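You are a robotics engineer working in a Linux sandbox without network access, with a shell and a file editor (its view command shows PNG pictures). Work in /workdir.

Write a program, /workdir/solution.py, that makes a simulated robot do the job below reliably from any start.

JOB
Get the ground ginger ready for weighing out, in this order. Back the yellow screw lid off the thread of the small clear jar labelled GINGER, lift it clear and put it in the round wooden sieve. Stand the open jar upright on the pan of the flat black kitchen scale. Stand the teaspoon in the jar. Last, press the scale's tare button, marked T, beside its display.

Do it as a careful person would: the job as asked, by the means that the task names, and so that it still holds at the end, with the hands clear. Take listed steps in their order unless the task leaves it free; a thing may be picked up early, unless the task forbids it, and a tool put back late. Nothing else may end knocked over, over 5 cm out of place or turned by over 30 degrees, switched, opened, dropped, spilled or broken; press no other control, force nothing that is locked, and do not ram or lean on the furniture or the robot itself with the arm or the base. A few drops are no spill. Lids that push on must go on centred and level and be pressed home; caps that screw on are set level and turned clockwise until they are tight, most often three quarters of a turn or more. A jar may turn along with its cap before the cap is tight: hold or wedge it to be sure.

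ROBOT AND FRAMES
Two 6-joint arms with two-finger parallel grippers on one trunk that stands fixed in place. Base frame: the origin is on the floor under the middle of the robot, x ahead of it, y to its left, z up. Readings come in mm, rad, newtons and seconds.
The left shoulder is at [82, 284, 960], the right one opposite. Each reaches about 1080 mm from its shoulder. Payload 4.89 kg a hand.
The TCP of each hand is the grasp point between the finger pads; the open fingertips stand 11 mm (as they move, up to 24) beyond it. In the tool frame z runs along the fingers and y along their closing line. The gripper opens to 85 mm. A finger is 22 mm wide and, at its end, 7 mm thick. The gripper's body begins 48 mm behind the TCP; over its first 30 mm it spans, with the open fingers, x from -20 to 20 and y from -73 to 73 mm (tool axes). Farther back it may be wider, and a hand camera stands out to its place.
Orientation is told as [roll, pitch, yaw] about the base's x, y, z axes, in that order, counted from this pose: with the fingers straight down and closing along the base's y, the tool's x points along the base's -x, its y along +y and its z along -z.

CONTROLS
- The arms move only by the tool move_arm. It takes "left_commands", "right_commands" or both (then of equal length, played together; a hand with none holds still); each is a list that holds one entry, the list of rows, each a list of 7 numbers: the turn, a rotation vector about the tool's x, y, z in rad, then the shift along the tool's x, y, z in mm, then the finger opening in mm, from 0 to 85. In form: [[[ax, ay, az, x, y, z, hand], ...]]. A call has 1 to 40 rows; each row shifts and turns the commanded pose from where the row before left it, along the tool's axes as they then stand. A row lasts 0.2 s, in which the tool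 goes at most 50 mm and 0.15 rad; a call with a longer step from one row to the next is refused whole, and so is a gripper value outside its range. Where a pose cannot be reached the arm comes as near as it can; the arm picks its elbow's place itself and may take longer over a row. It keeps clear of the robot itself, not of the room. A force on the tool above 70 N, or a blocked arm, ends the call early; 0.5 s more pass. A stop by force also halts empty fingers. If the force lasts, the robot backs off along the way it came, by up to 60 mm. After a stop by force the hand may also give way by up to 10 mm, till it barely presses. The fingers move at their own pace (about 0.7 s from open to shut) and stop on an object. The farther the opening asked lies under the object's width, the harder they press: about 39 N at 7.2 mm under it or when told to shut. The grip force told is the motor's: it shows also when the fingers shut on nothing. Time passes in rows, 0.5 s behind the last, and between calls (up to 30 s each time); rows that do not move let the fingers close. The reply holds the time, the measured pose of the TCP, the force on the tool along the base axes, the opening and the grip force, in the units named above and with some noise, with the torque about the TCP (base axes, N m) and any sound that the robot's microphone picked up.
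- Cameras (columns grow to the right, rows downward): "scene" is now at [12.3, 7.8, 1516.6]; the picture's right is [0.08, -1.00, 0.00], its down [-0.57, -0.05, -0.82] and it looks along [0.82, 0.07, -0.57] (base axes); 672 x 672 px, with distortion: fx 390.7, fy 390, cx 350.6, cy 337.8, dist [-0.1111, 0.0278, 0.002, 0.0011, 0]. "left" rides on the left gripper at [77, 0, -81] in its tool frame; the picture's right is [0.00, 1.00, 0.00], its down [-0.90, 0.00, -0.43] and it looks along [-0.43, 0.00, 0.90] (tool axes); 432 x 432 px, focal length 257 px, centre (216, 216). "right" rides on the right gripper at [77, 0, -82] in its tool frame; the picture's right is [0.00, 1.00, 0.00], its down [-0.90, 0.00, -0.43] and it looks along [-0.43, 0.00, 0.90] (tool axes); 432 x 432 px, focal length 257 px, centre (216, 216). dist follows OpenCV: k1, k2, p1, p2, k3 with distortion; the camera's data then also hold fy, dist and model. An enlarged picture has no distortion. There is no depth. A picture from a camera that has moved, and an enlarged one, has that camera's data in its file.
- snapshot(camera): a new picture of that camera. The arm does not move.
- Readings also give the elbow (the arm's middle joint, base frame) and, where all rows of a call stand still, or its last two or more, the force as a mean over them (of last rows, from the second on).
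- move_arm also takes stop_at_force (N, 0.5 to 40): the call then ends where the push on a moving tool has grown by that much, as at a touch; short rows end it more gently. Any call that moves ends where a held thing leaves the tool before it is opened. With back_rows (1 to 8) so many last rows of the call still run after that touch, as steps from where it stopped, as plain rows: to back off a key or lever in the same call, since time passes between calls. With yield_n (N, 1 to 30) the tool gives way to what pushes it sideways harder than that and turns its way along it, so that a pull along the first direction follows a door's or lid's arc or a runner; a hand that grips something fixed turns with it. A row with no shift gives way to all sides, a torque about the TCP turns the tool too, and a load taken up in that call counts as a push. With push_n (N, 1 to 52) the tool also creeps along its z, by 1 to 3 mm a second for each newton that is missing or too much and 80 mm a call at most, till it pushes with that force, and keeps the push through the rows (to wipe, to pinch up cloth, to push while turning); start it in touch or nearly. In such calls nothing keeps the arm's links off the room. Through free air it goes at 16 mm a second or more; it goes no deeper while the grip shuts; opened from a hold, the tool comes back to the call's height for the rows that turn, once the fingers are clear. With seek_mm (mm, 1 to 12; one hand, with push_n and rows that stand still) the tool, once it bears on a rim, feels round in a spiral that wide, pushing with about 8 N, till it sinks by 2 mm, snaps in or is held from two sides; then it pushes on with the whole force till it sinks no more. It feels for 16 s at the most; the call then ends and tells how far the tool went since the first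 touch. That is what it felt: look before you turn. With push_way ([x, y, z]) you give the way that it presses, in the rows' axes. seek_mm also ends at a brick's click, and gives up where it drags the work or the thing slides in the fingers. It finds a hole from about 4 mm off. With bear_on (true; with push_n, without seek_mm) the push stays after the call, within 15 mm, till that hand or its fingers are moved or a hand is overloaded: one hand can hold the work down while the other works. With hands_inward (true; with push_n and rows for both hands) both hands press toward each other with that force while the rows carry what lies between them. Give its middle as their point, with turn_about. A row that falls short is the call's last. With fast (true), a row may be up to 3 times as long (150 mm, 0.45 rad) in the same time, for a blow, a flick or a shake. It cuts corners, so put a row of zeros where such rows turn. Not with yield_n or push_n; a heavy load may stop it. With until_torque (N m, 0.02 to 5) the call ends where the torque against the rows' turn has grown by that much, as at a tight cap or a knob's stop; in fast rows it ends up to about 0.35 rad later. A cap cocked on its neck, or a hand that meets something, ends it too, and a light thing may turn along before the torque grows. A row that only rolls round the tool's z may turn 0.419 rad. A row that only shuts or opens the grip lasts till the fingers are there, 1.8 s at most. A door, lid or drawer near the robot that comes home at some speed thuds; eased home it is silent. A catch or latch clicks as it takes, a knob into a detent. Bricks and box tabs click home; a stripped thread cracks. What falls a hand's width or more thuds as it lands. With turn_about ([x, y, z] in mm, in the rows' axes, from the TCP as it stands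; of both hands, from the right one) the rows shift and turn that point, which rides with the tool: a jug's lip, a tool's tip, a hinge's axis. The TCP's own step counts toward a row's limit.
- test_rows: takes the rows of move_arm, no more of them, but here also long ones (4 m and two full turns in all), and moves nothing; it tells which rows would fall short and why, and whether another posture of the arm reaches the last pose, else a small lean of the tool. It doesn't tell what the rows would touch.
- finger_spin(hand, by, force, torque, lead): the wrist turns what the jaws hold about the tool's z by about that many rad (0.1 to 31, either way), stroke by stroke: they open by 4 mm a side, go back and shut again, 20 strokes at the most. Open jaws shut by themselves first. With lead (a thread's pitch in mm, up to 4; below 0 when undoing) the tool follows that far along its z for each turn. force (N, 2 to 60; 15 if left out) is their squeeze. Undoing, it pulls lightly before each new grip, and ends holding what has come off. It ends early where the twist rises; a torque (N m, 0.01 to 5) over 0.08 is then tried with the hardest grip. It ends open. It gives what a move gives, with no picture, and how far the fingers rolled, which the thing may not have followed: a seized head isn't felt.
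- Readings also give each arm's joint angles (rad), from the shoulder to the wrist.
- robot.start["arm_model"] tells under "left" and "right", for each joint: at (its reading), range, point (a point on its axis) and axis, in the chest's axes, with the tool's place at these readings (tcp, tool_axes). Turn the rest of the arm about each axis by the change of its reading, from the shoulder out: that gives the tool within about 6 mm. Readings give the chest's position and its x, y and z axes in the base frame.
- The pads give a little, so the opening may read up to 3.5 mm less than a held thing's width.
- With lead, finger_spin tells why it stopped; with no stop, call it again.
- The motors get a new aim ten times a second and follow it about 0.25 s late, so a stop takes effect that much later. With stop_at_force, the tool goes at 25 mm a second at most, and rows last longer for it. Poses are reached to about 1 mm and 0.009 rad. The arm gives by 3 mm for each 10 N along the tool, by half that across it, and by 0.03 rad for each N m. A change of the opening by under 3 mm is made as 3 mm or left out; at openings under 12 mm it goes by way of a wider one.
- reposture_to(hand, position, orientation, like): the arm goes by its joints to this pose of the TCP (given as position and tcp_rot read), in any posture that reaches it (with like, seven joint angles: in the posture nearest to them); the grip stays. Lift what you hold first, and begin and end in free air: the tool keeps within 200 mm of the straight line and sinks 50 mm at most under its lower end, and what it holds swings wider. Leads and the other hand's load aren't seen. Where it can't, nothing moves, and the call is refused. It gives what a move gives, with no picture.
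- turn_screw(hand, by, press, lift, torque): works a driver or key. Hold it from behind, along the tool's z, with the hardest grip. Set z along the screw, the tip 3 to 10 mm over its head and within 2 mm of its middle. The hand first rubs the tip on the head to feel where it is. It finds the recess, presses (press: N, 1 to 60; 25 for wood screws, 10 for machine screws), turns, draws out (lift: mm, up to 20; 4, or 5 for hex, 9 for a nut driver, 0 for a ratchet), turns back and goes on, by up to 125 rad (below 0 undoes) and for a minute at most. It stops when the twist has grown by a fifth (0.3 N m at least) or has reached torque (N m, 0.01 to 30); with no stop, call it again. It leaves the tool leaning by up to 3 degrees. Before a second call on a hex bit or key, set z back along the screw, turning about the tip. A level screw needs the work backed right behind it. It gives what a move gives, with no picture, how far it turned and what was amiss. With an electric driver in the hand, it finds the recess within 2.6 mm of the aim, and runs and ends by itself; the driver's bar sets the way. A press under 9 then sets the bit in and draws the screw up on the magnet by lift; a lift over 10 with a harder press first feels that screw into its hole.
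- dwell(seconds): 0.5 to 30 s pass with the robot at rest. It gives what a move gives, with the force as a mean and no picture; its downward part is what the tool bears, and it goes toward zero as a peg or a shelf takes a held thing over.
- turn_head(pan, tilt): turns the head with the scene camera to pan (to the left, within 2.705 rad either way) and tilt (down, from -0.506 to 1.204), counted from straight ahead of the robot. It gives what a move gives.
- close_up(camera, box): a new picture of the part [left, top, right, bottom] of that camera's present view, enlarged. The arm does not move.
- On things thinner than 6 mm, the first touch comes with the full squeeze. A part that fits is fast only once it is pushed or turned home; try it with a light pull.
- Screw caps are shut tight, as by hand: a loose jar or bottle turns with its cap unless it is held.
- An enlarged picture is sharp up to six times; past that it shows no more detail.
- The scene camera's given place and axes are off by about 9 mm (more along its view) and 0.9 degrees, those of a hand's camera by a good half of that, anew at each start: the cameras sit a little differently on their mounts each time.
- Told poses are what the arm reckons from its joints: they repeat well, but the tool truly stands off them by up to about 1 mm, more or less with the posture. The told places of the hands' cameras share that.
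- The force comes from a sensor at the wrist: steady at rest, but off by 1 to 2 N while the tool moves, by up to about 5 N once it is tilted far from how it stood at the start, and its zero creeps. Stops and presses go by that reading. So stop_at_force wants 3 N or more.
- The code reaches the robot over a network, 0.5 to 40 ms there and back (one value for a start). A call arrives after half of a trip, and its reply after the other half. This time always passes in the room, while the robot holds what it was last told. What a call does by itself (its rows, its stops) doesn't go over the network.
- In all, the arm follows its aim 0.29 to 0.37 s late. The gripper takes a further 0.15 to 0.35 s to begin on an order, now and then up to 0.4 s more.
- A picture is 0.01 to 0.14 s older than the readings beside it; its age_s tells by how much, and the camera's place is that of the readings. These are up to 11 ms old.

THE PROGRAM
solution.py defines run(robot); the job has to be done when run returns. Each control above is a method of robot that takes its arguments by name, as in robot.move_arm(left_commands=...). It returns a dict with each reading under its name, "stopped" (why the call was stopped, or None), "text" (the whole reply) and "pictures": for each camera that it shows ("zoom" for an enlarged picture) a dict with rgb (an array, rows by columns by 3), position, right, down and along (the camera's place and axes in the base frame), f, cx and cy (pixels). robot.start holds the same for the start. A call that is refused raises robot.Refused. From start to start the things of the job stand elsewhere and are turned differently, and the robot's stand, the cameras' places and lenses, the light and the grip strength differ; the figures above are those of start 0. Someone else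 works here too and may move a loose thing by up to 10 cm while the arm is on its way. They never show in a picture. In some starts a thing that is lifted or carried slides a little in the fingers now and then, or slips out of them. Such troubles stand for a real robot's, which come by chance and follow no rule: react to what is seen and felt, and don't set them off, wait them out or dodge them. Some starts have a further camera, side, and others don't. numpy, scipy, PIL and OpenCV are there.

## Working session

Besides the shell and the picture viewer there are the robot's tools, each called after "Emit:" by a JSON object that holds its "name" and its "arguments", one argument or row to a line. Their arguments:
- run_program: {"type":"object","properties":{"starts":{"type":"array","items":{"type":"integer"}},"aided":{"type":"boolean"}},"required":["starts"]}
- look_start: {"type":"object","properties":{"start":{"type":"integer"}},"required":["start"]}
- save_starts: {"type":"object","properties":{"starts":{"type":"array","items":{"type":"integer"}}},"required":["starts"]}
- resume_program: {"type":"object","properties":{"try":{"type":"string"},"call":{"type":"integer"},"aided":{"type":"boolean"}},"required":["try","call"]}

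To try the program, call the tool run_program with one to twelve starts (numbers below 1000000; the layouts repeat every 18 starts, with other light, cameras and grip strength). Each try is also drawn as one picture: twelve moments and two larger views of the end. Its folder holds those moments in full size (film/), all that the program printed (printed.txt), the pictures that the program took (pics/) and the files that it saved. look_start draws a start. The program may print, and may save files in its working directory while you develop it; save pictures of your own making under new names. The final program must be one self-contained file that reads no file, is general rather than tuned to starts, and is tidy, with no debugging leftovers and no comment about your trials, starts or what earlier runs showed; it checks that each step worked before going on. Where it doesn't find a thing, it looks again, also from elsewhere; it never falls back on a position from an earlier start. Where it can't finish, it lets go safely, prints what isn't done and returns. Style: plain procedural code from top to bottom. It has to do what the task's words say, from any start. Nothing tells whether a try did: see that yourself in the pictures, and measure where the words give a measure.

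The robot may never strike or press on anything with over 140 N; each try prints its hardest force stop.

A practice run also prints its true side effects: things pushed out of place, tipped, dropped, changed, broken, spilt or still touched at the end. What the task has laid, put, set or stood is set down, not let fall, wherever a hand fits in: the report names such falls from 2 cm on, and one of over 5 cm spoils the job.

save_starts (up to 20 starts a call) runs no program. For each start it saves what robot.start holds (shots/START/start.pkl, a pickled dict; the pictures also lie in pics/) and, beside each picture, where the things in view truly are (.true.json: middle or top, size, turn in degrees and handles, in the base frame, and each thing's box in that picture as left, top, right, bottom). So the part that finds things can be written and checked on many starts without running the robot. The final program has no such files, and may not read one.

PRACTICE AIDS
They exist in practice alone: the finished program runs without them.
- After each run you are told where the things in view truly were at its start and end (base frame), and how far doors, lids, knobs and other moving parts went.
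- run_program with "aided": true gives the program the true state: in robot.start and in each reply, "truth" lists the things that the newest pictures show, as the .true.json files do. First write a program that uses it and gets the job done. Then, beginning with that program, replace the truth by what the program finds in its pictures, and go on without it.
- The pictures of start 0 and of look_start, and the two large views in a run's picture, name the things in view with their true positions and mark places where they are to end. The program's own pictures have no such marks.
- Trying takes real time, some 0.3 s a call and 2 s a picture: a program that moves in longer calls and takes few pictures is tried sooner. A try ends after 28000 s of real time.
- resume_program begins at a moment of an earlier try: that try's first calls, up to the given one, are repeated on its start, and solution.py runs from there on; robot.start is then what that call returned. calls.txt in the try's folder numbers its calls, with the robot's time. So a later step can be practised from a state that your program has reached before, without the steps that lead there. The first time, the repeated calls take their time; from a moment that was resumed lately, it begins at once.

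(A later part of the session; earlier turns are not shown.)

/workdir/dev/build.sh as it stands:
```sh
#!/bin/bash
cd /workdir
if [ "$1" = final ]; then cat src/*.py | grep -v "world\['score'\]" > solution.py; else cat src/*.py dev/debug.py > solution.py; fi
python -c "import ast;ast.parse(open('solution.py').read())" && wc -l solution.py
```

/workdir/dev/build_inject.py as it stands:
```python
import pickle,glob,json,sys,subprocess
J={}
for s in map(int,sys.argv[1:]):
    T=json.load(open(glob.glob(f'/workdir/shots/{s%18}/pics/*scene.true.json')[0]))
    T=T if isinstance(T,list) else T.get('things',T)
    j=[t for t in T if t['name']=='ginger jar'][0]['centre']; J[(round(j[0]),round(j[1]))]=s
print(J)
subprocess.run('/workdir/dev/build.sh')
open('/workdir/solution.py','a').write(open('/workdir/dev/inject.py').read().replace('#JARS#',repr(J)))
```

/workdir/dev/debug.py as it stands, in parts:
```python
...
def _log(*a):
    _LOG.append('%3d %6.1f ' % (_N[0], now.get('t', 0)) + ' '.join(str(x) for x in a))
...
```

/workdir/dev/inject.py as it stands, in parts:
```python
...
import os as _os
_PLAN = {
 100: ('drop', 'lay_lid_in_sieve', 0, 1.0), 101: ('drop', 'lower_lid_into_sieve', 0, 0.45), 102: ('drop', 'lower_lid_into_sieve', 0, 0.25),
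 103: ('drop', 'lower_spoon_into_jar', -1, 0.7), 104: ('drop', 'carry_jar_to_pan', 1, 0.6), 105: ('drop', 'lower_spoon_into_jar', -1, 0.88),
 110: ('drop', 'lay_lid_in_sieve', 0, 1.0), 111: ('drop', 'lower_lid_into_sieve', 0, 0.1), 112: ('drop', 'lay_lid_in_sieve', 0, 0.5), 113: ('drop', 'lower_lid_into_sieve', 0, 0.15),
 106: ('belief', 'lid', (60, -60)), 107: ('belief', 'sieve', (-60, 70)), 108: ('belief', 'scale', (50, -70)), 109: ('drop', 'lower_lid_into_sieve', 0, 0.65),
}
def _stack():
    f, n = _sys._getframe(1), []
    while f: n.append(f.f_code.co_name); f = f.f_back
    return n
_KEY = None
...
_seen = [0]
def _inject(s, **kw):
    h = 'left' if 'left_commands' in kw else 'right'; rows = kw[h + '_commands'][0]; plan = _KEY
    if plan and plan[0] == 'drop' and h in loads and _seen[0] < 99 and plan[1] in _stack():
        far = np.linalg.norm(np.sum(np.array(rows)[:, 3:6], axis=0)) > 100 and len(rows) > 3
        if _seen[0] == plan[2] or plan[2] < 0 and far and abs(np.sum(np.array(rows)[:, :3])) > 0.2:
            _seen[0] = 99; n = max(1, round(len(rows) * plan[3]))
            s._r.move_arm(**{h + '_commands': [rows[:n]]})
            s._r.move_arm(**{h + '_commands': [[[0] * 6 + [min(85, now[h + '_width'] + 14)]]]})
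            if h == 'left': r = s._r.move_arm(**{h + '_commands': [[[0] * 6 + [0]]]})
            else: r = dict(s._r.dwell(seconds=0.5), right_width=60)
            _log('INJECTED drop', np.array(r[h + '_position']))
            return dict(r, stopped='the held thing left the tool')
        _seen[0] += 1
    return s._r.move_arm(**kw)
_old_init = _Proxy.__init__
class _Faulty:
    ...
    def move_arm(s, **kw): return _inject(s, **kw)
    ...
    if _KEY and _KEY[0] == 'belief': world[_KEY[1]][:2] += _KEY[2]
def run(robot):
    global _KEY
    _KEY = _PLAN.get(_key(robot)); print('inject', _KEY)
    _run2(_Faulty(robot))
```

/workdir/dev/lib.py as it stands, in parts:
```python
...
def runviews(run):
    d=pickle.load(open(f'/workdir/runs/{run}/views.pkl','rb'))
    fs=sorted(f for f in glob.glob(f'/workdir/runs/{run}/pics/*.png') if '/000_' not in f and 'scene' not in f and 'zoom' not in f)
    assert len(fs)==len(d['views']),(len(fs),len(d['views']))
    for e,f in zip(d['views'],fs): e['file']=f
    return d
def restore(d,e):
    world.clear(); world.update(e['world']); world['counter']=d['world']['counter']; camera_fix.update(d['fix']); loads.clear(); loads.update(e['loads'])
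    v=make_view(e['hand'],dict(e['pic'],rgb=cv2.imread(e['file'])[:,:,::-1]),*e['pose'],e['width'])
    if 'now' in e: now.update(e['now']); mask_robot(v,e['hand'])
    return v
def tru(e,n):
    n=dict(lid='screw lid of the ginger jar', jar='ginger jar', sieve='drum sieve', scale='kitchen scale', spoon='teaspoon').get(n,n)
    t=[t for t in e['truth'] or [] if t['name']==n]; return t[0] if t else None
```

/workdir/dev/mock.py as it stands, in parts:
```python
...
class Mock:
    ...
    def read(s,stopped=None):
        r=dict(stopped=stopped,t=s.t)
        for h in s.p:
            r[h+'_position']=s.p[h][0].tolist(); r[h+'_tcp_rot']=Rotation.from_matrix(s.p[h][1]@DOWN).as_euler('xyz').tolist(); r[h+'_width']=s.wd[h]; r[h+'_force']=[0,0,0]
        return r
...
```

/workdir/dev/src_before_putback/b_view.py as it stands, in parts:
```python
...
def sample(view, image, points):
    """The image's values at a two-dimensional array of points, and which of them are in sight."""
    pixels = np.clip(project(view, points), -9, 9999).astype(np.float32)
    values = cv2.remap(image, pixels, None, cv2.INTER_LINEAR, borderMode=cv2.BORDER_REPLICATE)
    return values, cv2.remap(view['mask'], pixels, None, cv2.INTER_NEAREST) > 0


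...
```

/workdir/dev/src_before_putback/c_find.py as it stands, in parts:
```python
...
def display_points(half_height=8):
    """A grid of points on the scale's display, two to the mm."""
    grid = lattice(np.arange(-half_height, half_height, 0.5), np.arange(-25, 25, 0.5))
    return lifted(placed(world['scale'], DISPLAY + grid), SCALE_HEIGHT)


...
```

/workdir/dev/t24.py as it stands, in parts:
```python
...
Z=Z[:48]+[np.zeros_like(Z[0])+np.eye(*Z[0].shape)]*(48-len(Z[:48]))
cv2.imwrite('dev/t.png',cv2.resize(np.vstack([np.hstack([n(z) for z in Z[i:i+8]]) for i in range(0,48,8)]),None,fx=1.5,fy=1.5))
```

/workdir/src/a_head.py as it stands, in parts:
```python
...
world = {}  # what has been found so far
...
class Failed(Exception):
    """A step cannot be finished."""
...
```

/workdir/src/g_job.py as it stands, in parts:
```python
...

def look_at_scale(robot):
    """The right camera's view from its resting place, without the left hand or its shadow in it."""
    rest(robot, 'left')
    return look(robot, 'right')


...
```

Emit:
{"name": "run_program", "arguments": {
  "starts": [1020,43,57,61],
  "aided": true
}}

```text
start 1020: the program ran to its end; ended at 274 s after 159 calls; force stops 0; side effects: none; picture: runs/031_start1020/film.png
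truly, at the start (base frame, mm): ginger jar middle [870.0, 86.0, 950.0], turned 180.0 degrees; screw lid of the ginger jar middle [870.0, 86.0, 996.0], turned 180.0 degrees; drum sieve middle [1030.0, 278.0, 931.0], turned 169.0 degrees; kitchen scale pan top [818.0, -100.0, 918.0], turned -90.0 degrees; teaspoon middle [721.0, 163.0, 907.0], turned 16.0 degrees; phone stand middle [-1441.0, 1659.0, 895.0], turned 108.0 degrees; kitchen scale tare button middle [714.0, -155.0, 919.0], slid to -0.0 (shut 0.0, open 2.0); sponge middle [700.0, 280.0, 916.0]
truly, at the end (base frame, mm): ginger jar middle [821.0, -103.0, 968.0], turned 168.0 degrees; screw lid of the ginger jar middle [1029.0, 278.0, 923.0], turned 28.0 degrees; drum sieve middle [1030.0, 278.0, 931.0], turned 169.0 degrees; kitchen scale pan top [818.0, -100.0, 918.0], turned -90.0 degrees; teaspoon middle [829.0, -113.0, 992.0], turned 141.0 degrees; phone stand middle [-1441.0, 1659.0, 895.0], turned 108.0 degrees; kitchen scale tare button middle [714.0, -155.0, 919.0], slid to -0.0 (shut 0.0, open 2.0); sponge middle [700.0, 280.0, 916.0]; batch card middle [700.0, 470.0, 901.0], turned -88.0 degrees; mug middle [730.0, -380.0, 947.0], turned -160.0 degrees; rubber stamp middle [870.0, 420.0, 939.0], turned -80.0 degrees; ink pad middle [684.0, 660.0, 906.0], turned 0.0 degrees; kitchen scale middle [800.0, -100.0, 909.0], turned -90.0 degrees
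truly, parts that move: kitchen scale tare button slides from 0 (shut) to 2 (open) mm: -0 at the start, -0 to 1.7 on the way, -0 at the end; desk fan vanes turns from 0 (shut) to 180 (open) degrees: 0 at the start, 0 to 0 on the way, 0 at the end; desk fan speed dial turns from 0 (shut) to 120 (open) degrees: 0 at the start, 0 to 0 on the way, 0 at the end; lid of the ink pad turns from 0 (shut) to 180 (open) degrees: 180 at the start, 180 to 180 on the way, 180 at the end; top drawer slides from 0 (shut) to 455 (open) mm: 0 at the start, 0 to 0 on the way, 0 at the end; second drawer slides from 0 (shut) to 455 (open) mm: 0 at the start, 0 to 0 on the way, 0 at the end; left cupboard door turns from 0 (shut) to 108 (open) degrees: 0 at the start, 0 to 0 on the way, 0 at the end
Done: find the things.
Done: unscrew the lid.
Done: put the lid in the sieve.
Done: stand the jar on the scale.
Done: stand the spoon in the jar.
Done: press the tare button.

start 43: the program ran to its end; ended at 372 s after 223 calls; force stops 0; side effects: none; picture: runs/031_start43/film.png
truly, at the start (base frame, mm): ginger jar middle [819.0, 314.0, 950.0], turned 15.0 degrees; screw lid of the ginger jar middle [819.0, 314.0, 996.0], turned 15.0 degrees; drum sieve middle [980.0, 330.0, 931.0], turned 0.0 degrees; kitchen scale pan top [818.0, -50.0, 918.0], turned -90.0 degrees; teaspoon middle [858.0, 101.0, 907.0], turned 175.0 degrees; phone stand middle [-1492.0, 1845.0, 895.0], turned -151.0 degrees; kitchen scale tare button middle [714.0, -105.0, 919.0], slid to -0.0 (shut 0.0, open 2.0); sponge middle [700.0, 330.0, 916.0]
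truly, at the end (base frame, mm): ginger jar middle [819.0, -50.0, 968.0], turned 3.0 degrees; screw lid of the ginger jar middle [980.0, 332.0, 923.0], turned -125.0 degrees; drum sieve middle [980.0, 330.0, 931.0], turned 0.0 degrees; kitchen scale pan top [818.0, -50.0, 918.0], turned -90.0 degrees; teaspoon middle [812.0, -44.0, 987.0], turned -32.0 degrees; phone stand middle [-1492.0, 1845.0, 895.0], turned -151.0 degrees; kitchen scale tare button middle [714.0, -105.0, 919.0], slid to -0.0 (shut 0.0, open 2.0); sponge middle [700.0, 330.0, 916.0]; mug middle [730.0, -330.0, 947.0], turned -160.0 degrees; batch card middle [700.0, 520.0, 901.0], turned -88.0 degrees; rubber stamp middle [870.0, 470.0, 939.0], turned -80.0 degrees
truly, parts that move: kitchen scale tare button slides from 0 (shut) to 2 (open) mm: -0 at the start, -0 to 1.7 on the way, -0 at the end; desk fan vanes turns from 0 (shut) to 180 (open) degrees: 0 at the start, 0 to 0 on the way, 0 at the end; desk fan speed dial turns from 0 (shut) to 120 (open) degrees: 0 at the start, 0 to 0 on the way, 0 at the end; top drawer slides from 0 (shut) to 455 (open) mm: 0 at the start, 0 to 0 on the way, 0 at the end; left cupboard door turns from 0 (shut) to 108 (open) degrees: 0 at the start, 0 to 0 on the way, 0 at the end
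Done: find the things.
Done: unscrew the lid.
Done: put the lid in the sieve.
Done: stand the jar on the scale.
Done: stand the spoon in the jar.
Done: press the tare button.

start 57: the program ran to its end; ended at 206 s after 113 calls; force stops 0; side effects: none; picture: runs/031_start57/film.png
truly, at the start (base frame, mm): ginger jar middle [765.0, 198.0, 950.0], turned -93.0 degrees; screw lid of the ginger jar middle [765.0, 198.0, 996.0], turned -93.0 degrees; drum sieve middle [988.0, 250.0, 931.0], turned -6.0 degrees; kitchen scale pan top [768.0, -150.0, 918.0], turned -90.0 degrees; teaspoon middle [740.0, 1.0, 907.0], turned 36.0 degrees; kitchen scale tare button middle [664.0, -205.0, 919.0], slid to -0.0 (shut 0.0, open 2.0)
truly, at the end (base frame, mm): ginger jar middle [767.0, -150.0, 968.0], turned -123.0 degrees; screw lid of the ginger jar middle [989.0, 252.0, 923.0], turned 146.0 degrees; drum sieve middle [988.0, 250.0, 931.0], turned -6.0 degrees; kitchen scale pan top [768.0, -150.0, 918.0], turned -90.0 degrees; teaspoon middle [778.0, -153.0, 988.0], turned 150.0 degrees; kitchen scale tare button middle [664.0, -205.0, 919.0], slid to -0.0 (shut 0.0, open 2.0); batch card middle [650.0, 420.0, 901.0], turned -88.0 degrees; sponge middle [650.0, 230.0, 916.0]; mug middle [680.0, -430.0, 947.0], turned -160.0 degrees; rubber stamp middle [820.0, 370.0, 939.0], turned -80.0 degrees; ink pad middle [634.0, 610.0, 906.0], turned 0.0 degrees; kitchen scale middle [750.0, -150.0, 909.0], turned -90.0 degrees; desk fan vanes middle [915.0, 563.0, 1165.0], turned to 0.0 degrees (shut 0.0, open 180.0); lid of the ink pad middle [706.0, 610.0, 905.0], turned to 180.0 degrees (shut 0.0, open 180.0)
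truly, parts that move: kitchen scale tare button slides from 0 (shut) to 2 (open) mm: -0 at the start, -0 to 2 on the way, -0 at the end; desk fan vanes turns from 0 (shut) to 180 (open) degrees: 0 at the start, 0 to 0 on the way, 0 at the end; lid of the ink pad turns from 0 (shut) to 180 (open) degrees: 180 at the start, 180 to 180 on the way, 180 at the end; desk fan speed dial turns from 0 (shut) to 120 (open) degrees: 0 at the start, 0 to 0 on the way, 0 at the end; top drawer slides from 0 (shut) to 455 (open) mm: 0 at the start, 0 to 0 on the way, 0 at the end; second drawer slides from 0 (shut) to 455 (open) mm: 0 at the start, 0 to 0 on the way, 0 at the end; left cupboard door turns from 0 (shut) to 108 (open) degrees: 0 at the start, 0 to 0 on the way, 0 at the end
Done: find the things.
Done: unscrew the lid.
Done: put the lid in the sieve.
Done: stand the jar on the scale.
Done: stand the spoon in the jar.
Done: press the tare button.

start 61: the program ran to its end; ended at 271 s after 151 calls; force stops 0; side effects: none; picture: runs/031_start61/film.png
truly, at the start (base frame, mm): ginger jar middle [819.0, 314.0, 950.0], turned 15.0 degrees; screw lid of the ginger jar middle [819.0, 314.0, 996.0], turned 15.0 degrees; drum sieve middle [980.0, 330.0, 931.0], turned 0.0 degrees; kitchen scale pan top [818.0, -50.0, 918.0], turned -90.0 degrees; teaspoon middle [858.0, 101.0, 907.0], turned 175.0 degrees; kitchen scale tare button middle [714.0, -105.0, 919.0], slid to -0.0 (shut 0.0, open 2.0)
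truly, at the end (base frame, mm): ginger jar middle [820.0, -49.0, 968.0], turned -1.0 degrees; screw lid of the ginger jar middle [977.0, 334.0, 923.0], turned -149.0 degrees; drum sieve middle [980.0, 330.0, 931.0], turned 0.0 degrees; kitchen scale pan top [818.0, -50.0, 918.0], turned -90.0 degrees; teaspoon middle [831.0, -55.0, 992.0], turned 144.0 degrees; kitchen scale tare button middle [714.0, -105.0, 919.0], slid to -0.0 (shut 0.0, open 2.0); sponge middle [700.0, 330.0, 916.0]; mug middle [730.0, -330.0, 947.0], turned -160.0 degrees; batch card middle [700.0, 520.0, 901.0], turned -88.0 degrees; rubber stamp middle [870.0, 470.0, 939.0], turned -80.0 degrees
truly, parts that move: kitchen scale tare button slides from 0 (shut) to 2 (open) mm: -0 at the start, -0 to 2 on the way, -0 at the end; desk fan vanes turns from 0 (shut) to 180 (open) degrees: 0 at the start, 0 to 0 on the way, 0 at the end; top drawer slides from 0 (shut) to 455 (open) mm: 0 at the start, 0 to 0 on the way, 0 at the end; desk fan speed dial turns from 0 (shut) to 120 (open) degrees: 0 at the start, 0 to 0 on the way, 0 at the end; second drawer slides from 0 (shut) to 455 (open) mm: 0 at the start, 0 to 0 on the way, 0 at the end; left cupboard door turns from 0 (shut) to 108 (open) degrees: 0 at the start, 0 to 0 on the way, 0 at the end
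Done: find the things.
Done: unscrew the lid.
Done: put the lid in the sieve.
Done: stand the jar on the scale.
Done: stand the spoon in the jar.
Done: press the tare button.
```

```bash
cd /workdir && for s in 1020 43 57 61; do echo == $s; grep -E "left the tool|thud|emptied|put_back|handle|zero|likeness|<grip<pick_up_spoon|<pick_up_spoon" runs/031_start$s/debug.txt | cut -c1-170 | grep -v "stopped in row . (left hand): the force"; done
```

```text
== 1020
 85  151.7    likeness 0.96
 87  153.1    likeness 0.13
112  184.6    likeness 0.95
114  186.1    likeness 0.95
127  218.7 L send<grip<pick_up_spoon [ 562.2  380.7 1198.2] F [-1.2 -2.   0.6] w 30.0 
137  233.4 L send<grip<pick_up_spoon [698.7 155.6 925.6] F [-1.6 -1.5  2.7] w 7.2 
138  235.0 L send<move<pick_up_spoon [698.4 155.6 964.9] F [-1.9 -1.4  0.5] w 7.2 
141  242.5    likeness 0.96
146  255.6    handle 0.64
146  255.6    likeness 0.07
157  271.4    zero True
== 43
 27   41.4 L send<move<bring_jar_closer [ 781.1  224.3 1029.1] F [-0.4 -1.3  3.3] w 0.0 stopped in row 6 (left hand): the held thing left the tool; the commanded pose is 
 28   43.3 R emptied<send<move [ 519.9 -289.9 1198.6] F [-1.1  0.8 -1.4] w 85.2 
 85  148.3    likeness 0.97
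 87  151.0    likeness 0.94
100  181.9 L send<grip<pick_up_spoon [ 562.4  381.  1198.5] F [ 0.  -1.4  1.4] w 30.0 
110  198.5 L send<grip<pick_up_spoon [857.1 100.9 924.2] F [ 0.1 -1.3  2. ] w 6.4 
111  200.0 L send<move<pick_up_spoon [857.  101.1 963.3] F [ 0.1 -0.4  0. ] w 6.4 
126  223.0 L send<grip<pick_up_spoon [670.3 136.  926.7] F [-1.7 -1.3  2.6] w 7.6 
127  224.5 L send<move<pick_up_spoon [670.3 136.  966.1] F [-0.8 -1.1 -0.1] w 7.6 
128  226.0 L send<move<travel [ 670.3  136.1 1049.9] F [-1. -1.  0.] w 0.0 stopped in row 3 (left hand): the held thing left the tool; the commanded pose is now the measu
129  227.3 R emptied<send<move [ 521.  -289.3 1200.7] F [-1.4  0.8 -1.9] w 85.2 
132  233.3    handle 0.39
132  233.3    likeness 0.97
136  237.7 L send<grip<pick_up_spoon [ 639.8  122.3 1132.5] F [-0.3 -0.6  1.5] w 30.0 
146  253.1 L send<grip<pick_up_spoon [676.1 124.8 926.8] F [-1.  -0.7  3.6] w 7.2 
147  254.6 L send<move<pick_up_spoon [675.9 124.9 965.9] F [-0.6 -0.6 -0.2] w 7.2 
148  256.1 L send<move<travel [ 676.1  124.9 1050.6] F [-0.6 -1.1  0.1] w 0.0 stopped in row 3 (left hand): the held thing left the tool; the commanded pose is now the me
149  257.6 R emptied<send<move [ 521.  -289.3 1200.7] F [-1.2  1.1 -1.1] w 85.2 
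152  263.1    handle 0.39
152  263.1    likeness 0.91
156  267.4 L send<grip<pick_up_spoon [ 646.4  111.6 1133.4] F [-0.4 -0.3  1.3] w 29.6 
166  283.1 L send<grip<pick_up_spoon [645.9  42.  926.7] F [-0.2 -1.2  1.2] w 7.6 
167  284.5 L send<move<pick_up_spoon [646.   42.2 966.2] F [-1.1 -1.1 -0.1] w 7.6 
170  290.9    likeness 0.97
175  304.4    handle 0.68
175  304.4    likeness 0.03
186  320.8    zero False
195  333.1    zero False
204  345.2    zero False
213  357.5    zero False
222  369.6    zero True
== 57
 67  116.6    likeness 0.94
 69  120.4    likeness 0.86
 82  151.3 L send<grip<pick_up_spoon [ 560.4  379.  1202.7] F [-0.6  0.3  0.5] w 29.6 
 92  167.1 L send<grip<pick_up_spoon [722.  -11.4 925.9] F [-1.2  0.9  2.3] w 7.2 
 93  168.4 L send<move<pick_up_spoon [721.8 -11.7 965.1] F [-1.1  0.8  0. ] w 7.2 
 96  175.6    likeness 0.98
101  188.7    handle 0.81
101  188.7    likeness 0.10
112  204.6    zero True
== 61
 85  150.4    likeness 0.96
 87  152.8    likeness 0.95
100  183.6 L send<grip<pick_up_spoon [ 559.   379.6 1202.4] F [1.1 0.4 0.3] w 30.0 
110  200.3 L send<grip<pick_up_spoon [856.2 100.6 924.4] F [0.4 0.5 3.6] w 6.5 
111  202.0 L send<move<pick_up_spoon [855.9 100.5 963.6] F [ 0.2  0.8 -0.3] w 6.5 
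112  203.4 L send<move<travel [667.9 163.5 955.2] F [0.6 0.5 0.3] w 0.0 stopped in row 11 (left hand): the held thing left the tool; the commanded pose is now the measure
113  206.3 R emptied<send<move [ 521.2 -290.2 1201.3] F [-1.3 -1.3 -1.3] w 85.1 
116  212.0    handle 0.27
120  215.9 L send<grip<pick_up_spoon [ 640.3  149.3 1132.6] F [-0.3  0.9  0.8] w 29.6 
130  230.9 L send<grip<pick_up_spoon [691.3 127.8 926.9] F [-0.1  0.5  3.5] w 7.6 
131  232.3 L send<move<pick_up_spoon [690.9 127.8 965.8] F [-0.2  0.5  0.1] w 7.6 
134  238.3    likeness 0.97
139  251.4    handle 0.99
139  251.4    likeness -0.01
150  268.6    zero True
```

```bash
cd /workdir && cat dev/lib.py | head -40; sed -n '/^175 /,$p' runs/031_start43/debug.txt | cut -c1-150 | head -70; ls runs/031_start43/pics | tail -14
```

```text
import glob,pickle,time,sys
_src=''.join(open(f).read() for f in sorted(glob.glob('/workdir/src/*.py')))
open('/tmp/sol.py','w').write(_src)
exec(compile(_src,'/tmp/sol.py','exec'))
STARTS=[0,4,8,19,20,21,23,24,25,27,28,29,30,31,32]
np.set_printoptions(precision=1,suppress=True,linewidth=200)
def load(s):
    log=pickle.load(open(glob.glob(f'/workdir/runs/00[89]_start{s}/log.pkl')[0],'rb'))
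    T={}
    for e in log:
        for t in e['truth']: T[t['name']]=t
    world.clear(); world['counter']=900.; camera_fix.update(left=np.zeros(6),right=np.zeros(6))
    V=[dict(make_view(e['hand'],e['pic'],*e['pose'],e['width']),tag=e['tag']) for e in log]
    calibrate(V)
    return V,T
def sc(): return '('+' '.join('%.2f'%x for x in world['score'])+')'
def wrap(a): return (a+180)%360-180
def runviews(run):
    d=pickle.load(open(f'/workdir/runs/{run}/views.pkl','rb'))
    fs=sorted(f for f in glob.glob(f'/workdir/runs/{run}/pics/*.png') if '/000_' not in f and 'scene' not in f and 'zoom' not in f)
    assert len(fs)==len(d['views']),(len(fs),len(d['views']))
    for e,f in zip(d['views'],fs): e['file']=f
    return d
def restore(d,e):
    world.clear(); world.update(e['world']); world['counter']=d['world']['counter']; camera_fix.update(d['fix']); loads.clear(); loads.update(e['loads'])
    v=make_view(e['hand'],dict(e['pic'],rgb=cv2.imread(e['file'])[:,:,::-1]),*e['pose'],e['width'])
    if 'now' in e: now.update(e['now']); mask_robot(v,e['hand'])
    return v
def tru(e,n):
    n=dict(lid='screw lid of the ginger jar', jar='ginger jar', sieve='drum sieve', scale='kitchen scale', spoon='teaspoon').get(n,n)
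    t=[t for t in e['truth'] or [] if t['name']==n]; return t[0] if t else None
175  304.4    handle 0.68
175  304.4    likeness 0.03
176  304.4 R send<grip<press_tare [ 521.  -289.3 1200.7] F [-1.6  1.  -1.3] w 0.0 
177  306.4 R send<move<travel [ 651.3 -134.  1034.6] F [-0.7  0.7 -0.4] w 0.0 
178  308.7    find scale right [801.  -47.8 360.1] 0.79 2.00 true [800.0, -50.0, 909.0] tilt 0 err 2.4
179  308.7 R send<move<press_tare [ 710.3 -105.1  958. ] F [-0.7  0.7 -0.9] w 0.0 
180  311.2 R send<move<press_tare [ 710.1 -105.2  949.1] F [-0.4  0.7 -0.8] w 0.0 
181  312.3 R press_tare [ 710.2 -105.2  949.2] F [-0.8  0.9 -1.1] w 0.0 
182  314.4 R send<move<press_tare [ 709.7 -105.8  944.1] F [-0.8  1.4  1.5] w 0.0 stopped in row 1 (right hand): the force on the tool changed by as m
183  315.8 R send<move<press_tare [ 710.1 -105.2  956.1] F [-0.7  1.1 -1.4] w 0.0 
184  316.9 R send<move<press_tare [ 652.8 -132.2 1035.4] F [-0.9  1.1 -1.2] w 0.0 
185  318.8 R press_tare [ 652.8 -132.1 1035.4] F [-0.6  1.3 -1.3] w 0.0 
186  320.8    zero False
187  320.8    find scale right [801.1 -47.5   0.3] 0.78 2.00 true [800.0, -50.0, 909.0] tilt 0 err 2.7
188  320.8 R send<move<press_tare [ 710.4 -105.5  958.1] F [-0.7  0.7 -1.2] w 0.0 
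189  323.5 R send<move<press_tare [ 709.6 -105.9  949. ] F [-0.5  0.9 -0.9] w 0.0 
190  324.6 R press_tare [ 709.7 -105.9  949. ] F [-0.3  1.  -0.7] w 0.0 
191  326.6 R send<move<press_tare [ 709.5 -104.7  944. ] F [-0.6  0.7  1.3] w 0.0 stopped in row 1 (right hand): the force on the tool changed by as m
192  328.1 R send<move<press_tare [ 710.3 -105.6  956.5] F [-1.   1.1 -1.6] w 0.0 
193  329.1 R send<move<press_tare [ 653.  -132.5 1035. ] F [-0.2  1.  -1. ] w 0.0 
194  331.0 R press_tare [ 653.1 -132.4 1035.1] F [-0.4  1.  -0.9] w 0.0 
195  333.1    zero False
196  333.1    find scale right [801.1 -47.6 360. ] 0.77 2.00 true [800.0, -50.0, 909.0] tilt 0 err 2.7
197  333.1 R send<move<press_tare [ 710.4 -105.4  957.3] F [-0.4  0.7 -0.8] w 0.0 
198  335.7 R send<move<press_tare [ 710.3 -105.7  949.1] F [-0.7  0.8 -0.7] w 0.0 
199  336.8 R press_tare [ 710.3 -105.7  949.1] F [-0.6  0.7 -0.6] w 0.0 
200  338.9 R send<move<press_tare [ 710.1 -105.8  943.9] F [-0.4  0.9  1.6] w 0.0 stopped in row 1 (right hand): the force on the tool changed by as m
201  340.2 R send<move<press_tare [ 710.  -105.4  956.4] F [-1.1  0.7 -1.4] w 0.0 
202  341.3 R send<move<press_tare [ 653.3 -132.6 1035.3] F [-0.5  1.1 -1.1] w 0.0 
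203  343.2 R press_tare [ 653.4 -132.5 1035.4] F [-0.5  1.1 -1.1] w 0.0 
204  345.2    zero False
205  345.2    find scale right [801.  -47.3   0.1] 0.77 2.00 true [800.0, -50.0, 909.0] tilt 0 err 2.9
206  345.2 R send<move<press_tare [ 710.  -104.8  957.2] F [-1.2  1.  -0.9] w 0.0 
207  348.0 R send<move<press_tare [ 709.8 -105.2  948.8] F [-0.6  1.2 -0.7] w 0.0 
208  349.1 R press_tare [ 709.8 -105.2  948.9] F [-1.   1.5 -0.8] w 0.0 
209  351.1 R send<move<press_tare [ 709.8 -104.9  943.9] F [-0.4  1.   1.2] w 0.0 stopped in row 1 (right hand): the force on the tool changed by as m
210  352.5 R send<move<press_tare [ 709.5 -104.8  956.3] F [-0.6  1.3 -1.6] w 0.0 
211  353.6 R send<move<press_tare [ 653.4 -131.7 1035.8] F [-0.8  1.2 -1.2] w 0.0 
212  355.5 R press_tare [ 653.4 -131.7 1035.6] F [-0.6  1.2 -1.3] w 0.0 
213  357.5    zero False
214  357.5    find scale right [801.  -47.6 360. ] 0.78 2.00 true [800.0, -50.0, 909.0] tilt 0 err 2.6
215  357.5 R send<move<press_tare [ 710.3 -105.4  956.9] F [-0.9  0.8 -1. ] w 0.0 
216  360.1 R send<move<press_tare [ 709.  -106.   949.6] F [-0.4  0.9 -0.6] w 0.0 
217  361.2 R press_tare [ 709.  -106.   949.6] F [-0.7  1.  -0.7] w 0.0 
218  363.3 R send<move<press_tare [ 710.3 -105.6  943.8] F [0.1 1.2 1.6] w 0.0 stopped in row 1 (right hand): the force on the tool changed by as much
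219  364.6 R send<move<press_tare [ 709.5 -104.4  956.3] F [-0.5  1.  -1.3] w 0.0 
220  365.7 R send<move<press_tare [ 653.4 -133.8 1035.5] F [-0.4  1.1 -1.3] w 0.0 
221  367.6 R press_tare [ 653.4 -133.7 1035.4] F [-0.5  1.1 -1.5] w 0.0 
222  369.6    zero True
222  369.6    choose free_route<travel<rest  n 11 last 13 max 13
223  369.6 R send<move<travel [ 519.  -289.7 1200.1] F [-1.   1.3 -1.5] w 0.0 
231_right.json
231_right.png
232_right.json
232_right.png
240_right.json
240_right.png
241_right.json
241_right.png
250_right.json
250_right.png
251_right.json
251_right.png
260_right.json
260_right.png
```

```bash
cd /workdir && cat > dev/disp.py <<'EOF'
import sys; sys.path.insert(0,'dev')
from lib import *
rows=[]
for run in sys.argv[1:]:
    d=runviews(run); row=[]
    for e in d['views']:
        if e['hand']=='right' and ('press_tare' in e['where'] or 'look_at_scale' in e['where']):
            v=restore(d,e); p=sample(v,v['rgb'],display_points(12))[0]
            p=cv2.resize(np.ascontiguousarray(p[::-1,::-1]),None,fx=1.2,fy=1.2); cv2.putText(p,str(e['n']),(0,10),0,0.35,(255,0,0),1); row.append(p)
    row=row[-12:]; row+=[row[0]*0]*(12-len(row)); rows.append(np.hstack(row))
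cv2.imwrite('dev/t.png',np.vstack(rows)[:,:,::-1])
EOF
python dev/disp.py 031_start43 031_start57 031_start61 031_start1020; python - <<'EOF'
import sys; sys.path.insert(0,'/workdir/dev')
from lib import *
d=runviews('031_start43')
for e in d['views'][-12:]:
    t=tru(e,'spoon'); j=tru(e,'jar'); print(e['n'],e['where'],t and (t['centre'],t.get('tilt'),t.get('turn')), j and j['centre'])
EOF
```

```text
170 lower_spoon_into_jar<stand_spoon_in_jar ([821.0, -48.0, 1121.0], 87, None) [819.0, -50.0, 968.0]
175 look_at_scale<stand_spoon_in_jar ([808.0, -42.0, 994.0], 67, None) [819.0, -50.0, 968.0]
178 close_in<press_tare ([808.0, -42.0, 994.0], 67, None) [819.0, -50.0, 968.0]
186 press_tare ([809.0, -42.0, 991.0], 66, None) [819.0, -50.0, 968.0]
187 close_in<press_tare ([809.0, -42.0, 991.0], 66, None) [819.0, -50.0, 968.0]
195 press_tare ([810.0, -43.0, 989.0], 66, None) [819.0, -50.0, 968.0]
196 close_in<press_tare ([810.0, -43.0, 989.0], 66, None) [819.0, -50.0, 968.0]
204 press_tare ([811.0, -43.0, 988.0], 66, None) [819.0, -50.0, 968.0]
205 close_in<press_tare ([811.0, -43.0, 988.0], 66, None) [819.0, -50.0, 968.0]
213 press_tare ([811.0, -44.0, 988.0], 66, None) [819.0, -50.0, 968.0]
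214 close_in<press_tare ([811.0, -44.0, 988.0], 66, None) [819.0, -50.0, 968.0]
222 press_tare ([812.0, -44.0, 987.0], 66, None) [819.0, -50.0, 968.0]
```

View /workdir/dev/t.png

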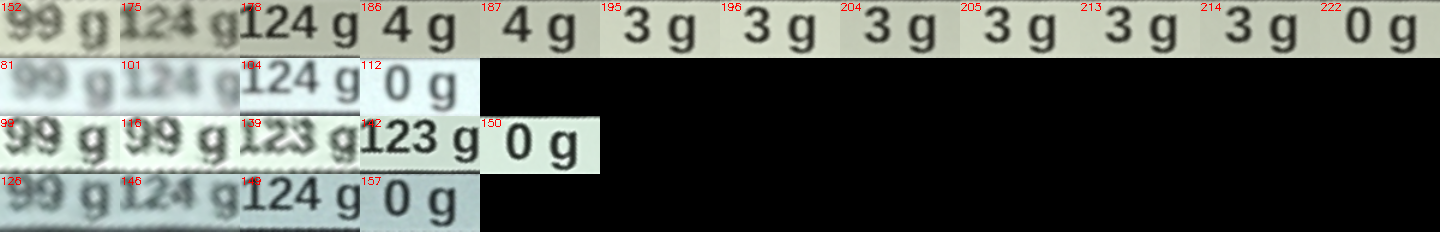

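```bash
cd /workdir && python - <<'EOF'
import re
s=open('dev/inject.py').read()
a=s.index('_PLAN = {'); b=s.index('}\n',a)+2
s=s[:a]+"""_PLAN = {
 100: ('jar', (0, 33)), 101: ('jar', (33, 0)), 102: ('jar', (-24, -24)),
 103: ('fail', 'lower_lid_into_sieve', 2), 104: ('fail', 'carry_jar_to_pan', 2), 105: ('fail', 'lower_spoon_into_jar', 2),
}
"""+s[b:]
s=s.replace("    return s._r.move_arm(**kw)\n_old","""    if plan and plan[0] == 'fail' and h in loads and _seen[0] < 99 and plan[1] in _stack():
        if _seen[0] == plan[2]:
            _seen[0] = 99; _log('INJECTED failure'); raise Failed('injected')
        _seen[0] += 1
    return s._r.move_arm(**kw)
_old""")
s=s.replace("def run(robot):\n    global","""_sj = stand_jar_on_scale
def stand_jar_on_scale(robot):
    _sj(robot)
    if _KEY and _KEY[0] == 'jar' and _seen[0] == 0: _seen[0] = 99; world['jar'][:2] += _KEY[1]
def run(robot):
    global""")
open('dev/inject.py','w').write(s)
EOF
python dev/build_inject.py 100 101 102 103 104 105
```

```text
1478 solution.py
{(838, 72): 100, (681, 94): 101, (870, 86): 102, (780, 99): 103, (761, 161): 104, (776, 303): 105}
```

Emit:
{"name": "run_program", "arguments": {
  "starts": [100,101,102,103,104,105],
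  "aided": true
}}

```text
start 100: the program ran to its end; ended at 323 s after 193 calls; force stops 0; side effects: none; picture: runs/032_start100/film.png
truly, at the start (base frame, mm): ginger jar middle [838.0, 72.0, 950.0], turned -69.0 degrees; screw lid of the ginger jar middle [838.0, 72.0, 996.0], turned -69.0 degrees; drum sieve middle [930.0, 230.0, 931.0], turned 0.0 degrees; kitchen scale pan top [768.0, -150.0, 918.0], turned -90.0 degrees; teaspoon middle [672.0, 78.0, 907.0], turned 139.0 degrees; phone stand middle [-1437.0, 1667.0, 895.0], turned 57.0 degrees; kitchen scale tare button middle [664.0, -205.0, 919.0], slid to -0.0 (shut 0.0, open 2.0); sponge middle [650.0, 230.0, 916.0]
truly, at the end (base frame, mm): ginger jar middle [768.0, -156.0, 968.0], turned -83.0 degrees; screw lid of the ginger jar middle [927.0, 230.0, 923.0], turned 172.0 degrees; drum sieve middle [930.0, 230.0, 931.0], turned 0.0 degrees; kitchen scale pan top [768.0, -150.0, 918.0], turned -90.0 degrees; teaspoon middle [777.0, -162.0, 989.0], turned 149.0 degrees; phone stand middle [-1437.0, 1667.0, 895.0], turned 57.0 degrees; kitchen scale tare button middle [664.0, -205.0, 919.0], slid to -0.0 (shut 0.0, open 2.0); batch card middle [650.0, 420.0, 901.0], turned -88.0 degrees; sponge middle [650.0, 230.0, 916.0]; mug middle [680.0, -430.0, 947.0], turned -160.0 degrees; rubber stamp middle [820.0, 370.0, 939.0], turned -80.0 degrees; ink pad middle [634.0, 610.0, 906.0], turned 0.0 degrees; kitchen scale middle [750.0, -150.0, 909.0], turned -90.0 degrees; desk fan vanes middle [915.0, 563.0, 1165.0], turned to 0.0 degrees (shut 0.0, open 180.0); lid of the ink pad middle [706.0, 610.0, 905.0], turned to 180.0 degrees (shut 0.0, open 180.0)
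truly, parts that move: kitchen scale tare button slides from 0 (shut) to 2 (open) mm: -0 at the start, -0 to 1.7 on the way, -0 at the end; desk fan vanes turns from 0 (shut) to 180 (open) degrees: 0 at the start, 0 to 0 on the way, 0 at the end; lid of the ink pad turns from 0 (shut) to 180 (open) degrees: 180 at the start, 180 to 180 on the way, 180 at the end; desk fan speed dial turns from 0 (shut) to 120 (open) degrees: 0 at the start, 0 to 0 on the way, 0 at the end; second drawer slides from 0 (shut) to 455 (open) mm: 0 at the start, 0 to 0 on the way, 0 at the end
inject ('jar', (0, 33))
Done: find the things.
Done: unscrew the lid.
Done: put the lid in the sieve.
Done: stand the jar on the scale.
Done: stand the spoon in the jar.
Done: press the tare button.

start 101: the program ran to its end; ended at 374 s after 215 calls; force stops 0; side effects: none; picture: runs/032_start101/film.png
truly, at the start (base frame, mm): ginger jar middle [681.0, 94.0, 950.0], turned -156.0 degrees; screw lid of the ginger jar middle [681.0, 94.0, 996.0], turned -156.0 degrees; drum sieve middle [980.0, 230.0, 931.0], turned 0.0 degrees; kitchen scale pan top [818.0, -150.0, 918.0], turned -90.0 degrees; teaspoon middle [803.0, -2.0, 907.0], turned -2.0 degrees; phone stand middle [-1371.0, 1587.0, 895.0], turned -106.0 degrees; kitchen scale tare button middle [714.0, -205.0, 919.0], slid to -0.0 (shut 0.0, open 2.0); sponge middle [700.0, 230.0, 916.0]; batch card middle [700.0, 420.0, 901.0], turned -88.0 degrees
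truly, at the end (base frame, mm): ginger jar middle [813.0, -154.0, 968.0], turned -169.0 degrees; screw lid of the ginger jar middle [981.0, 231.0, 923.0], turned 91.0 degrees; drum sieve middle [980.0, 230.0, 931.0], turned 0.0 degrees; kitchen scale pan top [818.0, -150.0, 918.0], turned -90.0 degrees; teaspoon middle [823.0, -163.0, 991.0], turned 126.0 degrees; phone stand middle [-1371.0, 1587.0, 895.0], turned -106.0 degrees; kitchen scale tare button middle [714.0, -205.0, 919.0], slid to -0.0 (shut 0.0, open 2.0); batch card middle [700.0, 420.0, 901.0], turned -88.0 degrees; sponge middle [700.0, 230.0, 916.0]; mug middle [730.0, -430.0, 947.0], turned -160.0 degrees; ink pad middle [684.0, 610.0, 906.0], turned 0.0 degrees; rubber stamp middle [870.0, 370.0, 939.0], turned -80.0 degrees; lid of the ink pad middle [756.0, 610.0, 905.0], turned to 180.0 degrees (shut 0.0, open 180.0); kitchen scale middle [800.0, -150.0, 909.0], turned -90.0 degrees; desk fan vanes middle [965.0, 563.0, 1165.0], turned to 0.0 degrees (shut 0.0, open 180.0)
truly, parts that move: kitchen scale tare button slides from 0 (shut) to 2 (open) mm: -0 at the start, -0 to 1.7 on the way, -0 at the end; desk fan vanes turns from 0 (shut) to 180 (open) degrees: 0 at the start, 0 to 0 on the way, 0 at the end; desk fan speed dial turns from 0 (shut) to 120 (open) degrees: 0 at the start, 0 to 0 on the way, 0 at the end; lid of the ink pad turns from 0 (shut) to 180 (open) degrees: 180 at the start, 180 to 180 on the way, 180 at the end; top drawer slides from 0 (shut) to 455 (open) mm: 0 at the start, 0 to 0 on the way, 0 at the end
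inject ('jar', (33, 0))
Done: find the things.
Done: unscrew the lid.
Done: put the lid in the sieve.
Done: stand the jar on the scale.
Done: stand the spoon in the jar.
Done: press the tare button.

start 102: the program ran to its end; ended at 295 s after 160 calls; force stops 0; side effects: none; picture: runs/032_start102/film.png
truly, at the start (base frame, mm): ginger jar middle [870.0, 86.0, 950.0], turned 180.0 degrees; screw lid of the ginger jar middle [870.0, 86.0, 996.0], turned 180.0 degrees; drum sieve middle [1030.0, 278.0, 931.0], turned 169.0 degrees; kitchen scale pan top [818.0, -100.0, 918.0], turned -90.0 degrees; teaspoon middle [721.0, 163.0, 907.0], turned 16.0 degrees; phone stand middle [-1441.0, 1659.0, 895.0], turned 108.0 degrees; kitchen scale tare button middle [714.0, -155.0, 919.0], slid to -0.0 (shut 0.0, open 2.0)
truly, at the end (base frame, mm): ginger jar middle [832.0, -90.0, 968.0], turned 167.0 degrees; screw lid of the ginger jar middle [1034.0, 276.0, 923.0], turned 17.0 degrees; drum sieve middle [1029.0, 278.0, 931.0], turned 169.0 degrees; kitchen scale pan top [818.0, -100.0, 918.0], turned -90.0 degrees; teaspoon middle [848.0, -93.0, 994.0], turned 147.0 degrees; phone stand middle [-1441.0, 1659.0, 895.0], turned 108.0 degrees; kitchen scale tare button middle [714.0, -155.0, 919.0], slid to -0.0 (shut 0.0, open 2.0); sponge middle [700.0, 280.0, 916.0]; batch card middle [700.0, 470.0, 901.0], turned -88.0 degrees; mug middle [730.0, -380.0, 947.0], turned -160.0 degrees; rubber stamp middle [870.0, 420.0, 939.0], turned -80.0 degrees; ink pad middle [684.0, 660.0, 906.0], turned 0.0 degrees; kitchen scale middle [800.0, -100.0, 909.0], turned -90.0 degrees
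truly, parts that move: kitchen scale tare button slides from 0 (shut) to 2 (open) mm: -0 at the start, -0 to 1.6 on the way, -0 at the end; desk fan vanes turns from 0 (shut) to 180 (open) degrees: 0 at the start, 0 to 0 on the way, 0 at the end; desk fan speed dial turns from 0 (shut) to 120 (open) degrees: 0 at the start, 0 to 0 on the way, 0 at the end; lid of the ink pad turns from 0 (shut) to 180 (open) degrees: 180 at the start, 180 to 180 on the way, 180 at the end; top drawer slides from 0 (shut) to 455 (open) mm: 0 at the start, 0 to 0 on the way, 0 at the end; second drawer slides from 0 (shut) to 455 (open) mm: 0 at the start, 0 to 0 on the way, 0 at the end
inject ('jar', (-24, -24))
Done: find the things.
Done: unscrew the lid.
Done: put the lid in the sieve.
Done: stand the jar on the scale.
Done: stand the spoon in the jar.
Done: press the tare button.

start 103: the program ran to its end; ended at 119 s after 64 calls; force stops 0; side effects: none; picture: runs/032_start103/film.png
truly, at the start (base frame, mm): ginger jar middle [780.0, 99.0, 950.0], turned 134.0 degrees; screw lid of the ginger jar middle [780.0, 99.0, 996.0], turned 134.0 degrees; drum sieve middle [956.0, 356.0, 931.0], turned 1.0 degrees; kitchen scale pan top [768.0, -50.0, 918.0], turned -90.0 degrees; teaspoon middle [751.0, 301.0, 907.0], turned -67.0 degrees; phone stand middle [-1458.0, 1720.0, 895.0], turned 138.0 degrees; kitchen scale tare button middle [664.0, -105.0, 919.0], slid to -0.0 (shut 0.0, open 2.0); sponge middle [650.0, 330.0, 916.0]
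truly, at the end (base frame, mm): ginger jar middle [780.0, 99.0, 950.0], turned 135.0 degrees; screw lid of the ginger jar middle [780.0, 99.0, 999.0], turned 66.0 degrees; drum sieve middle [956.0, 356.0, 931.0], turned 1.0 degrees; kitchen scale pan top [768.0, -50.0, 918.0], turned -90.0 degrees; teaspoon middle [751.0, 301.0, 907.0], turned -67.0 degrees; phone stand middle [-1458.0, 1720.0, 895.0], turned 138.0 degrees; kitchen scale tare button middle [664.0, -105.0, 919.0], slid to -0.0 (shut 0.0, open 2.0); sponge middle [650.0, 330.0, 916.0]; mug middle [680.0, -330.0, 947.0], turned -160.0 degrees; batch card middle [650.0, 520.0, 901.0], turned -88.0 degrees; rubber stamp middle [820.0, 470.0, 939.0], turned -80.0 degrees; kitchen scale middle [750.0, -50.0, 909.0], turned -90.0 degrees; ink pad middle [634.0, 710.0, 906.0], turned 0.0 degrees
truly, parts that move: kitchen scale tare button slides from 0 (shut) to 2 (open) mm: -0 at the start, -0 to -0 on the way, -0 at the end; kettle lid turns from 0 (shut) to 82 (open) degrees: -0 at the start, -0 to -0 on the way, -0 at the end; desk fan vanes turns from 0 (shut) to 180 (open) degrees: 0 at the start, 0 to 0 on the way, 0 at the end; top drawer slides from 0 (shut) to 455 (open) mm: 0 at the start, 0 to 0 on the way, 0 at the end
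inject ('fail', 'lower_lid_into_sieve', 2)
Done: find the things.
Done: unscrew the lid.
Not done: put the lid in the sieve, stand the jar on the scale, stand the spoon in the jar, press the tare button (injected).

start 104: the program ran to its end; ended at 132 s after 76 calls; force stops 0; side effects: none; picture: runs/032_start104/film.png
truly, at the start (base frame, mm): ginger jar middle [761.0, 161.0, 950.0], turned -40.0 degrees; screw lid of the ginger jar middle [761.0, 161.0, 996.0], turned -40.0 degrees; drum sieve middle [1013.0, 230.0, 931.0], turned 11.0 degrees; kitchen scale pan top [768.0, -150.0, 918.0], turned -90.0 degrees; teaspoon middle [648.0, 11.0, 907.0], turned -135.0 degrees; kitchen scale tare button middle [664.0, -205.0, 919.0], slid to -0.0 (shut 0.0, open 2.0); kitchen scale middle [750.0, -150.0, 909.0], turned -90.0 degrees
truly, at the end (base frame, mm): ginger jar middle [761.0, 158.0, 950.0], turned -34.0 degrees; screw lid of the ginger jar middle [1013.0, 229.0, 923.0], turned -152.0 degrees; drum sieve middle [1012.0, 230.0, 931.0], turned 11.0 degrees; kitchen scale pan top [768.0, -150.0, 918.0], turned -90.0 degrees; teaspoon middle [648.0, 11.0, 907.0], turned -135.0 degrees; kitchen scale tare button middle [664.0, -205.0, 919.0], slid to -0.0 (shut 0.0, open 2.0); batch card middle [650.0, 420.0, 901.0], turned -88.0 degrees; sponge middle [650.0, 230.0, 916.0]; mug middle [680.0, -430.0, 947.0], turned -160.0 degrees; rubber stamp middle [820.0, 370.0, 939.0], turned -80.0 degrees; ink pad middle [634.0, 610.0, 906.0], turned 0.0 degrees; kitchen scale middle [750.0, -150.0, 909.0], turned -90.0 degrees; desk fan vanes middle [915.0, 563.0, 1165.0], turned to 0.0 degrees (shut 0.0, open 180.0); lid of the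 ink pad middle [706.0, 610.0, 905.0], turned to 180.0 degrees (shut 0.0, open 180.0)
truly, parts that move: kitchen scale tare button slides from 0 (shut) to 2 (open) mm: -0 at the start, -0 to -0 on the way, -0 at the end; lid of the ink pad turns from 0 (shut) to 180 (open) degrees: 180 at the start, 180 to 180 on the way, 180 at the end; desk fan vanes turns from 0 (shut) to 180 (open) degrees: 0 at the start, 0 to 0 on the way, 0 at the end; desk fan speed dial turns from 0 (shut) to 120 (open) degrees: 0 at the start, 0 to 0 on the way, 0 at the end; top drawer slides from 0 (shut) to 455 (open) mm: 0 at the start, 0 to 0 on the way, 0 at the end; second drawer slides from 0 (shut) to 455 (open) mm: 0 at the start, 0 to 0 on the way, 0 at the end
inject ('fail', 'carry_jar_to_pan', 2)
Done: find the things.
Done: unscrew the lid.
Done: put the lid in the sieve.
Not done: stand the jar on the scale, stand the spoon in the jar, press the tare button (injected).

start 105: the program ran to its end; ended at 195 s after 120 calls; force stops 0; side effects: none; picture: runs/032_start105/film.png
truly, at the start (base frame, mm): ginger jar middle [776.0, 303.0, 950.0], turned -64.0 degrees; screw lid of the ginger jar middle [776.0, 303.0, 996.0], turned -64.0 degrees; drum sieve middle [930.0, 330.0, 931.0], turned 0.0 degrees; kitchen scale pan top [768.0, -50.0, 918.0], turned -90.0 degrees; teaspoon middle [594.0, 129.0, 907.0], turned 110.0 degrees; phone stand middle [-1302.0, 1819.0, 895.0], turned 31.0 degrees; kitchen scale tare button middle [664.0, -105.0, 919.0], slid to -0.0 (shut 0.0, open 2.0); sponge middle [650.0, 330.0, 916.0]; batch card middle [650.0, 520.0, 901.0], turned -88.0 degrees
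truly, at the end (base frame, mm): ginger jar middle [770.0, -51.0, 968.0], turned -81.0 degrees; screw lid of the ginger jar middle [932.0, 329.0, 923.0], turned -176.0 degrees; drum sieve middle [930.0, 330.0, 931.0], turned 0.0 degrees; kitchen scale pan top [768.0, -50.0, 918.0], turned -90.0 degrees; teaspoon middle [594.0, 129.0, 907.0], turned 110.0 degrees; phone stand middle [-1302.0, 1819.0, 895.0], turned 31.0 degrees; kitchen scale tare button middle [664.0, -105.0, 919.0], slid to -0.0 (shut 0.0, open 2.0); sponge middle [650.0, 330.0, 916.0]; mug middle [680.0, -330.0, 947.0], turned -160.0 degrees; batch card middle [650.0, 520.0, 901.0], turned -88.0 degrees; rubber stamp middle [820.0, 470.0, 939.0], turned -80.0 degrees; kitchen scale middle [750.0, -50.0, 909.0], turned -90.0 degrees
truly, parts that move: kitchen scale tare button slides from 0 (shut) to 2 (open) mm: -0 at the start, -0 to -0 on the way, -0 at the end; kettle lid turns from 0 (shut) to 82 (open) degrees: -0 at the start, -0 to -0 on the way, -0 at the end; desk fan vanes turns from 0 (shut) to 180 (open) degrees: 0 at the start, 0 to 0 on the way, 0 at the end; desk fan speed dial turns from 0 (shut) to 120 (open) degrees: 0 at the start, 0 to 0 on the way, 0 at the end; left cupboard door turns from 0 (shut) to 108 (open) degrees: 0 at the start, 0 to 0 on the way, 0 at the end
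inject ('fail', 'lower_spoon_into_jar', 2)
Done: find the things.
Done: unscrew the lid.
Done: put the lid in the sieve.
Done: stand the jar on the scale.
Not done: stand the spoon in the jar, press the tare button (injected).
```

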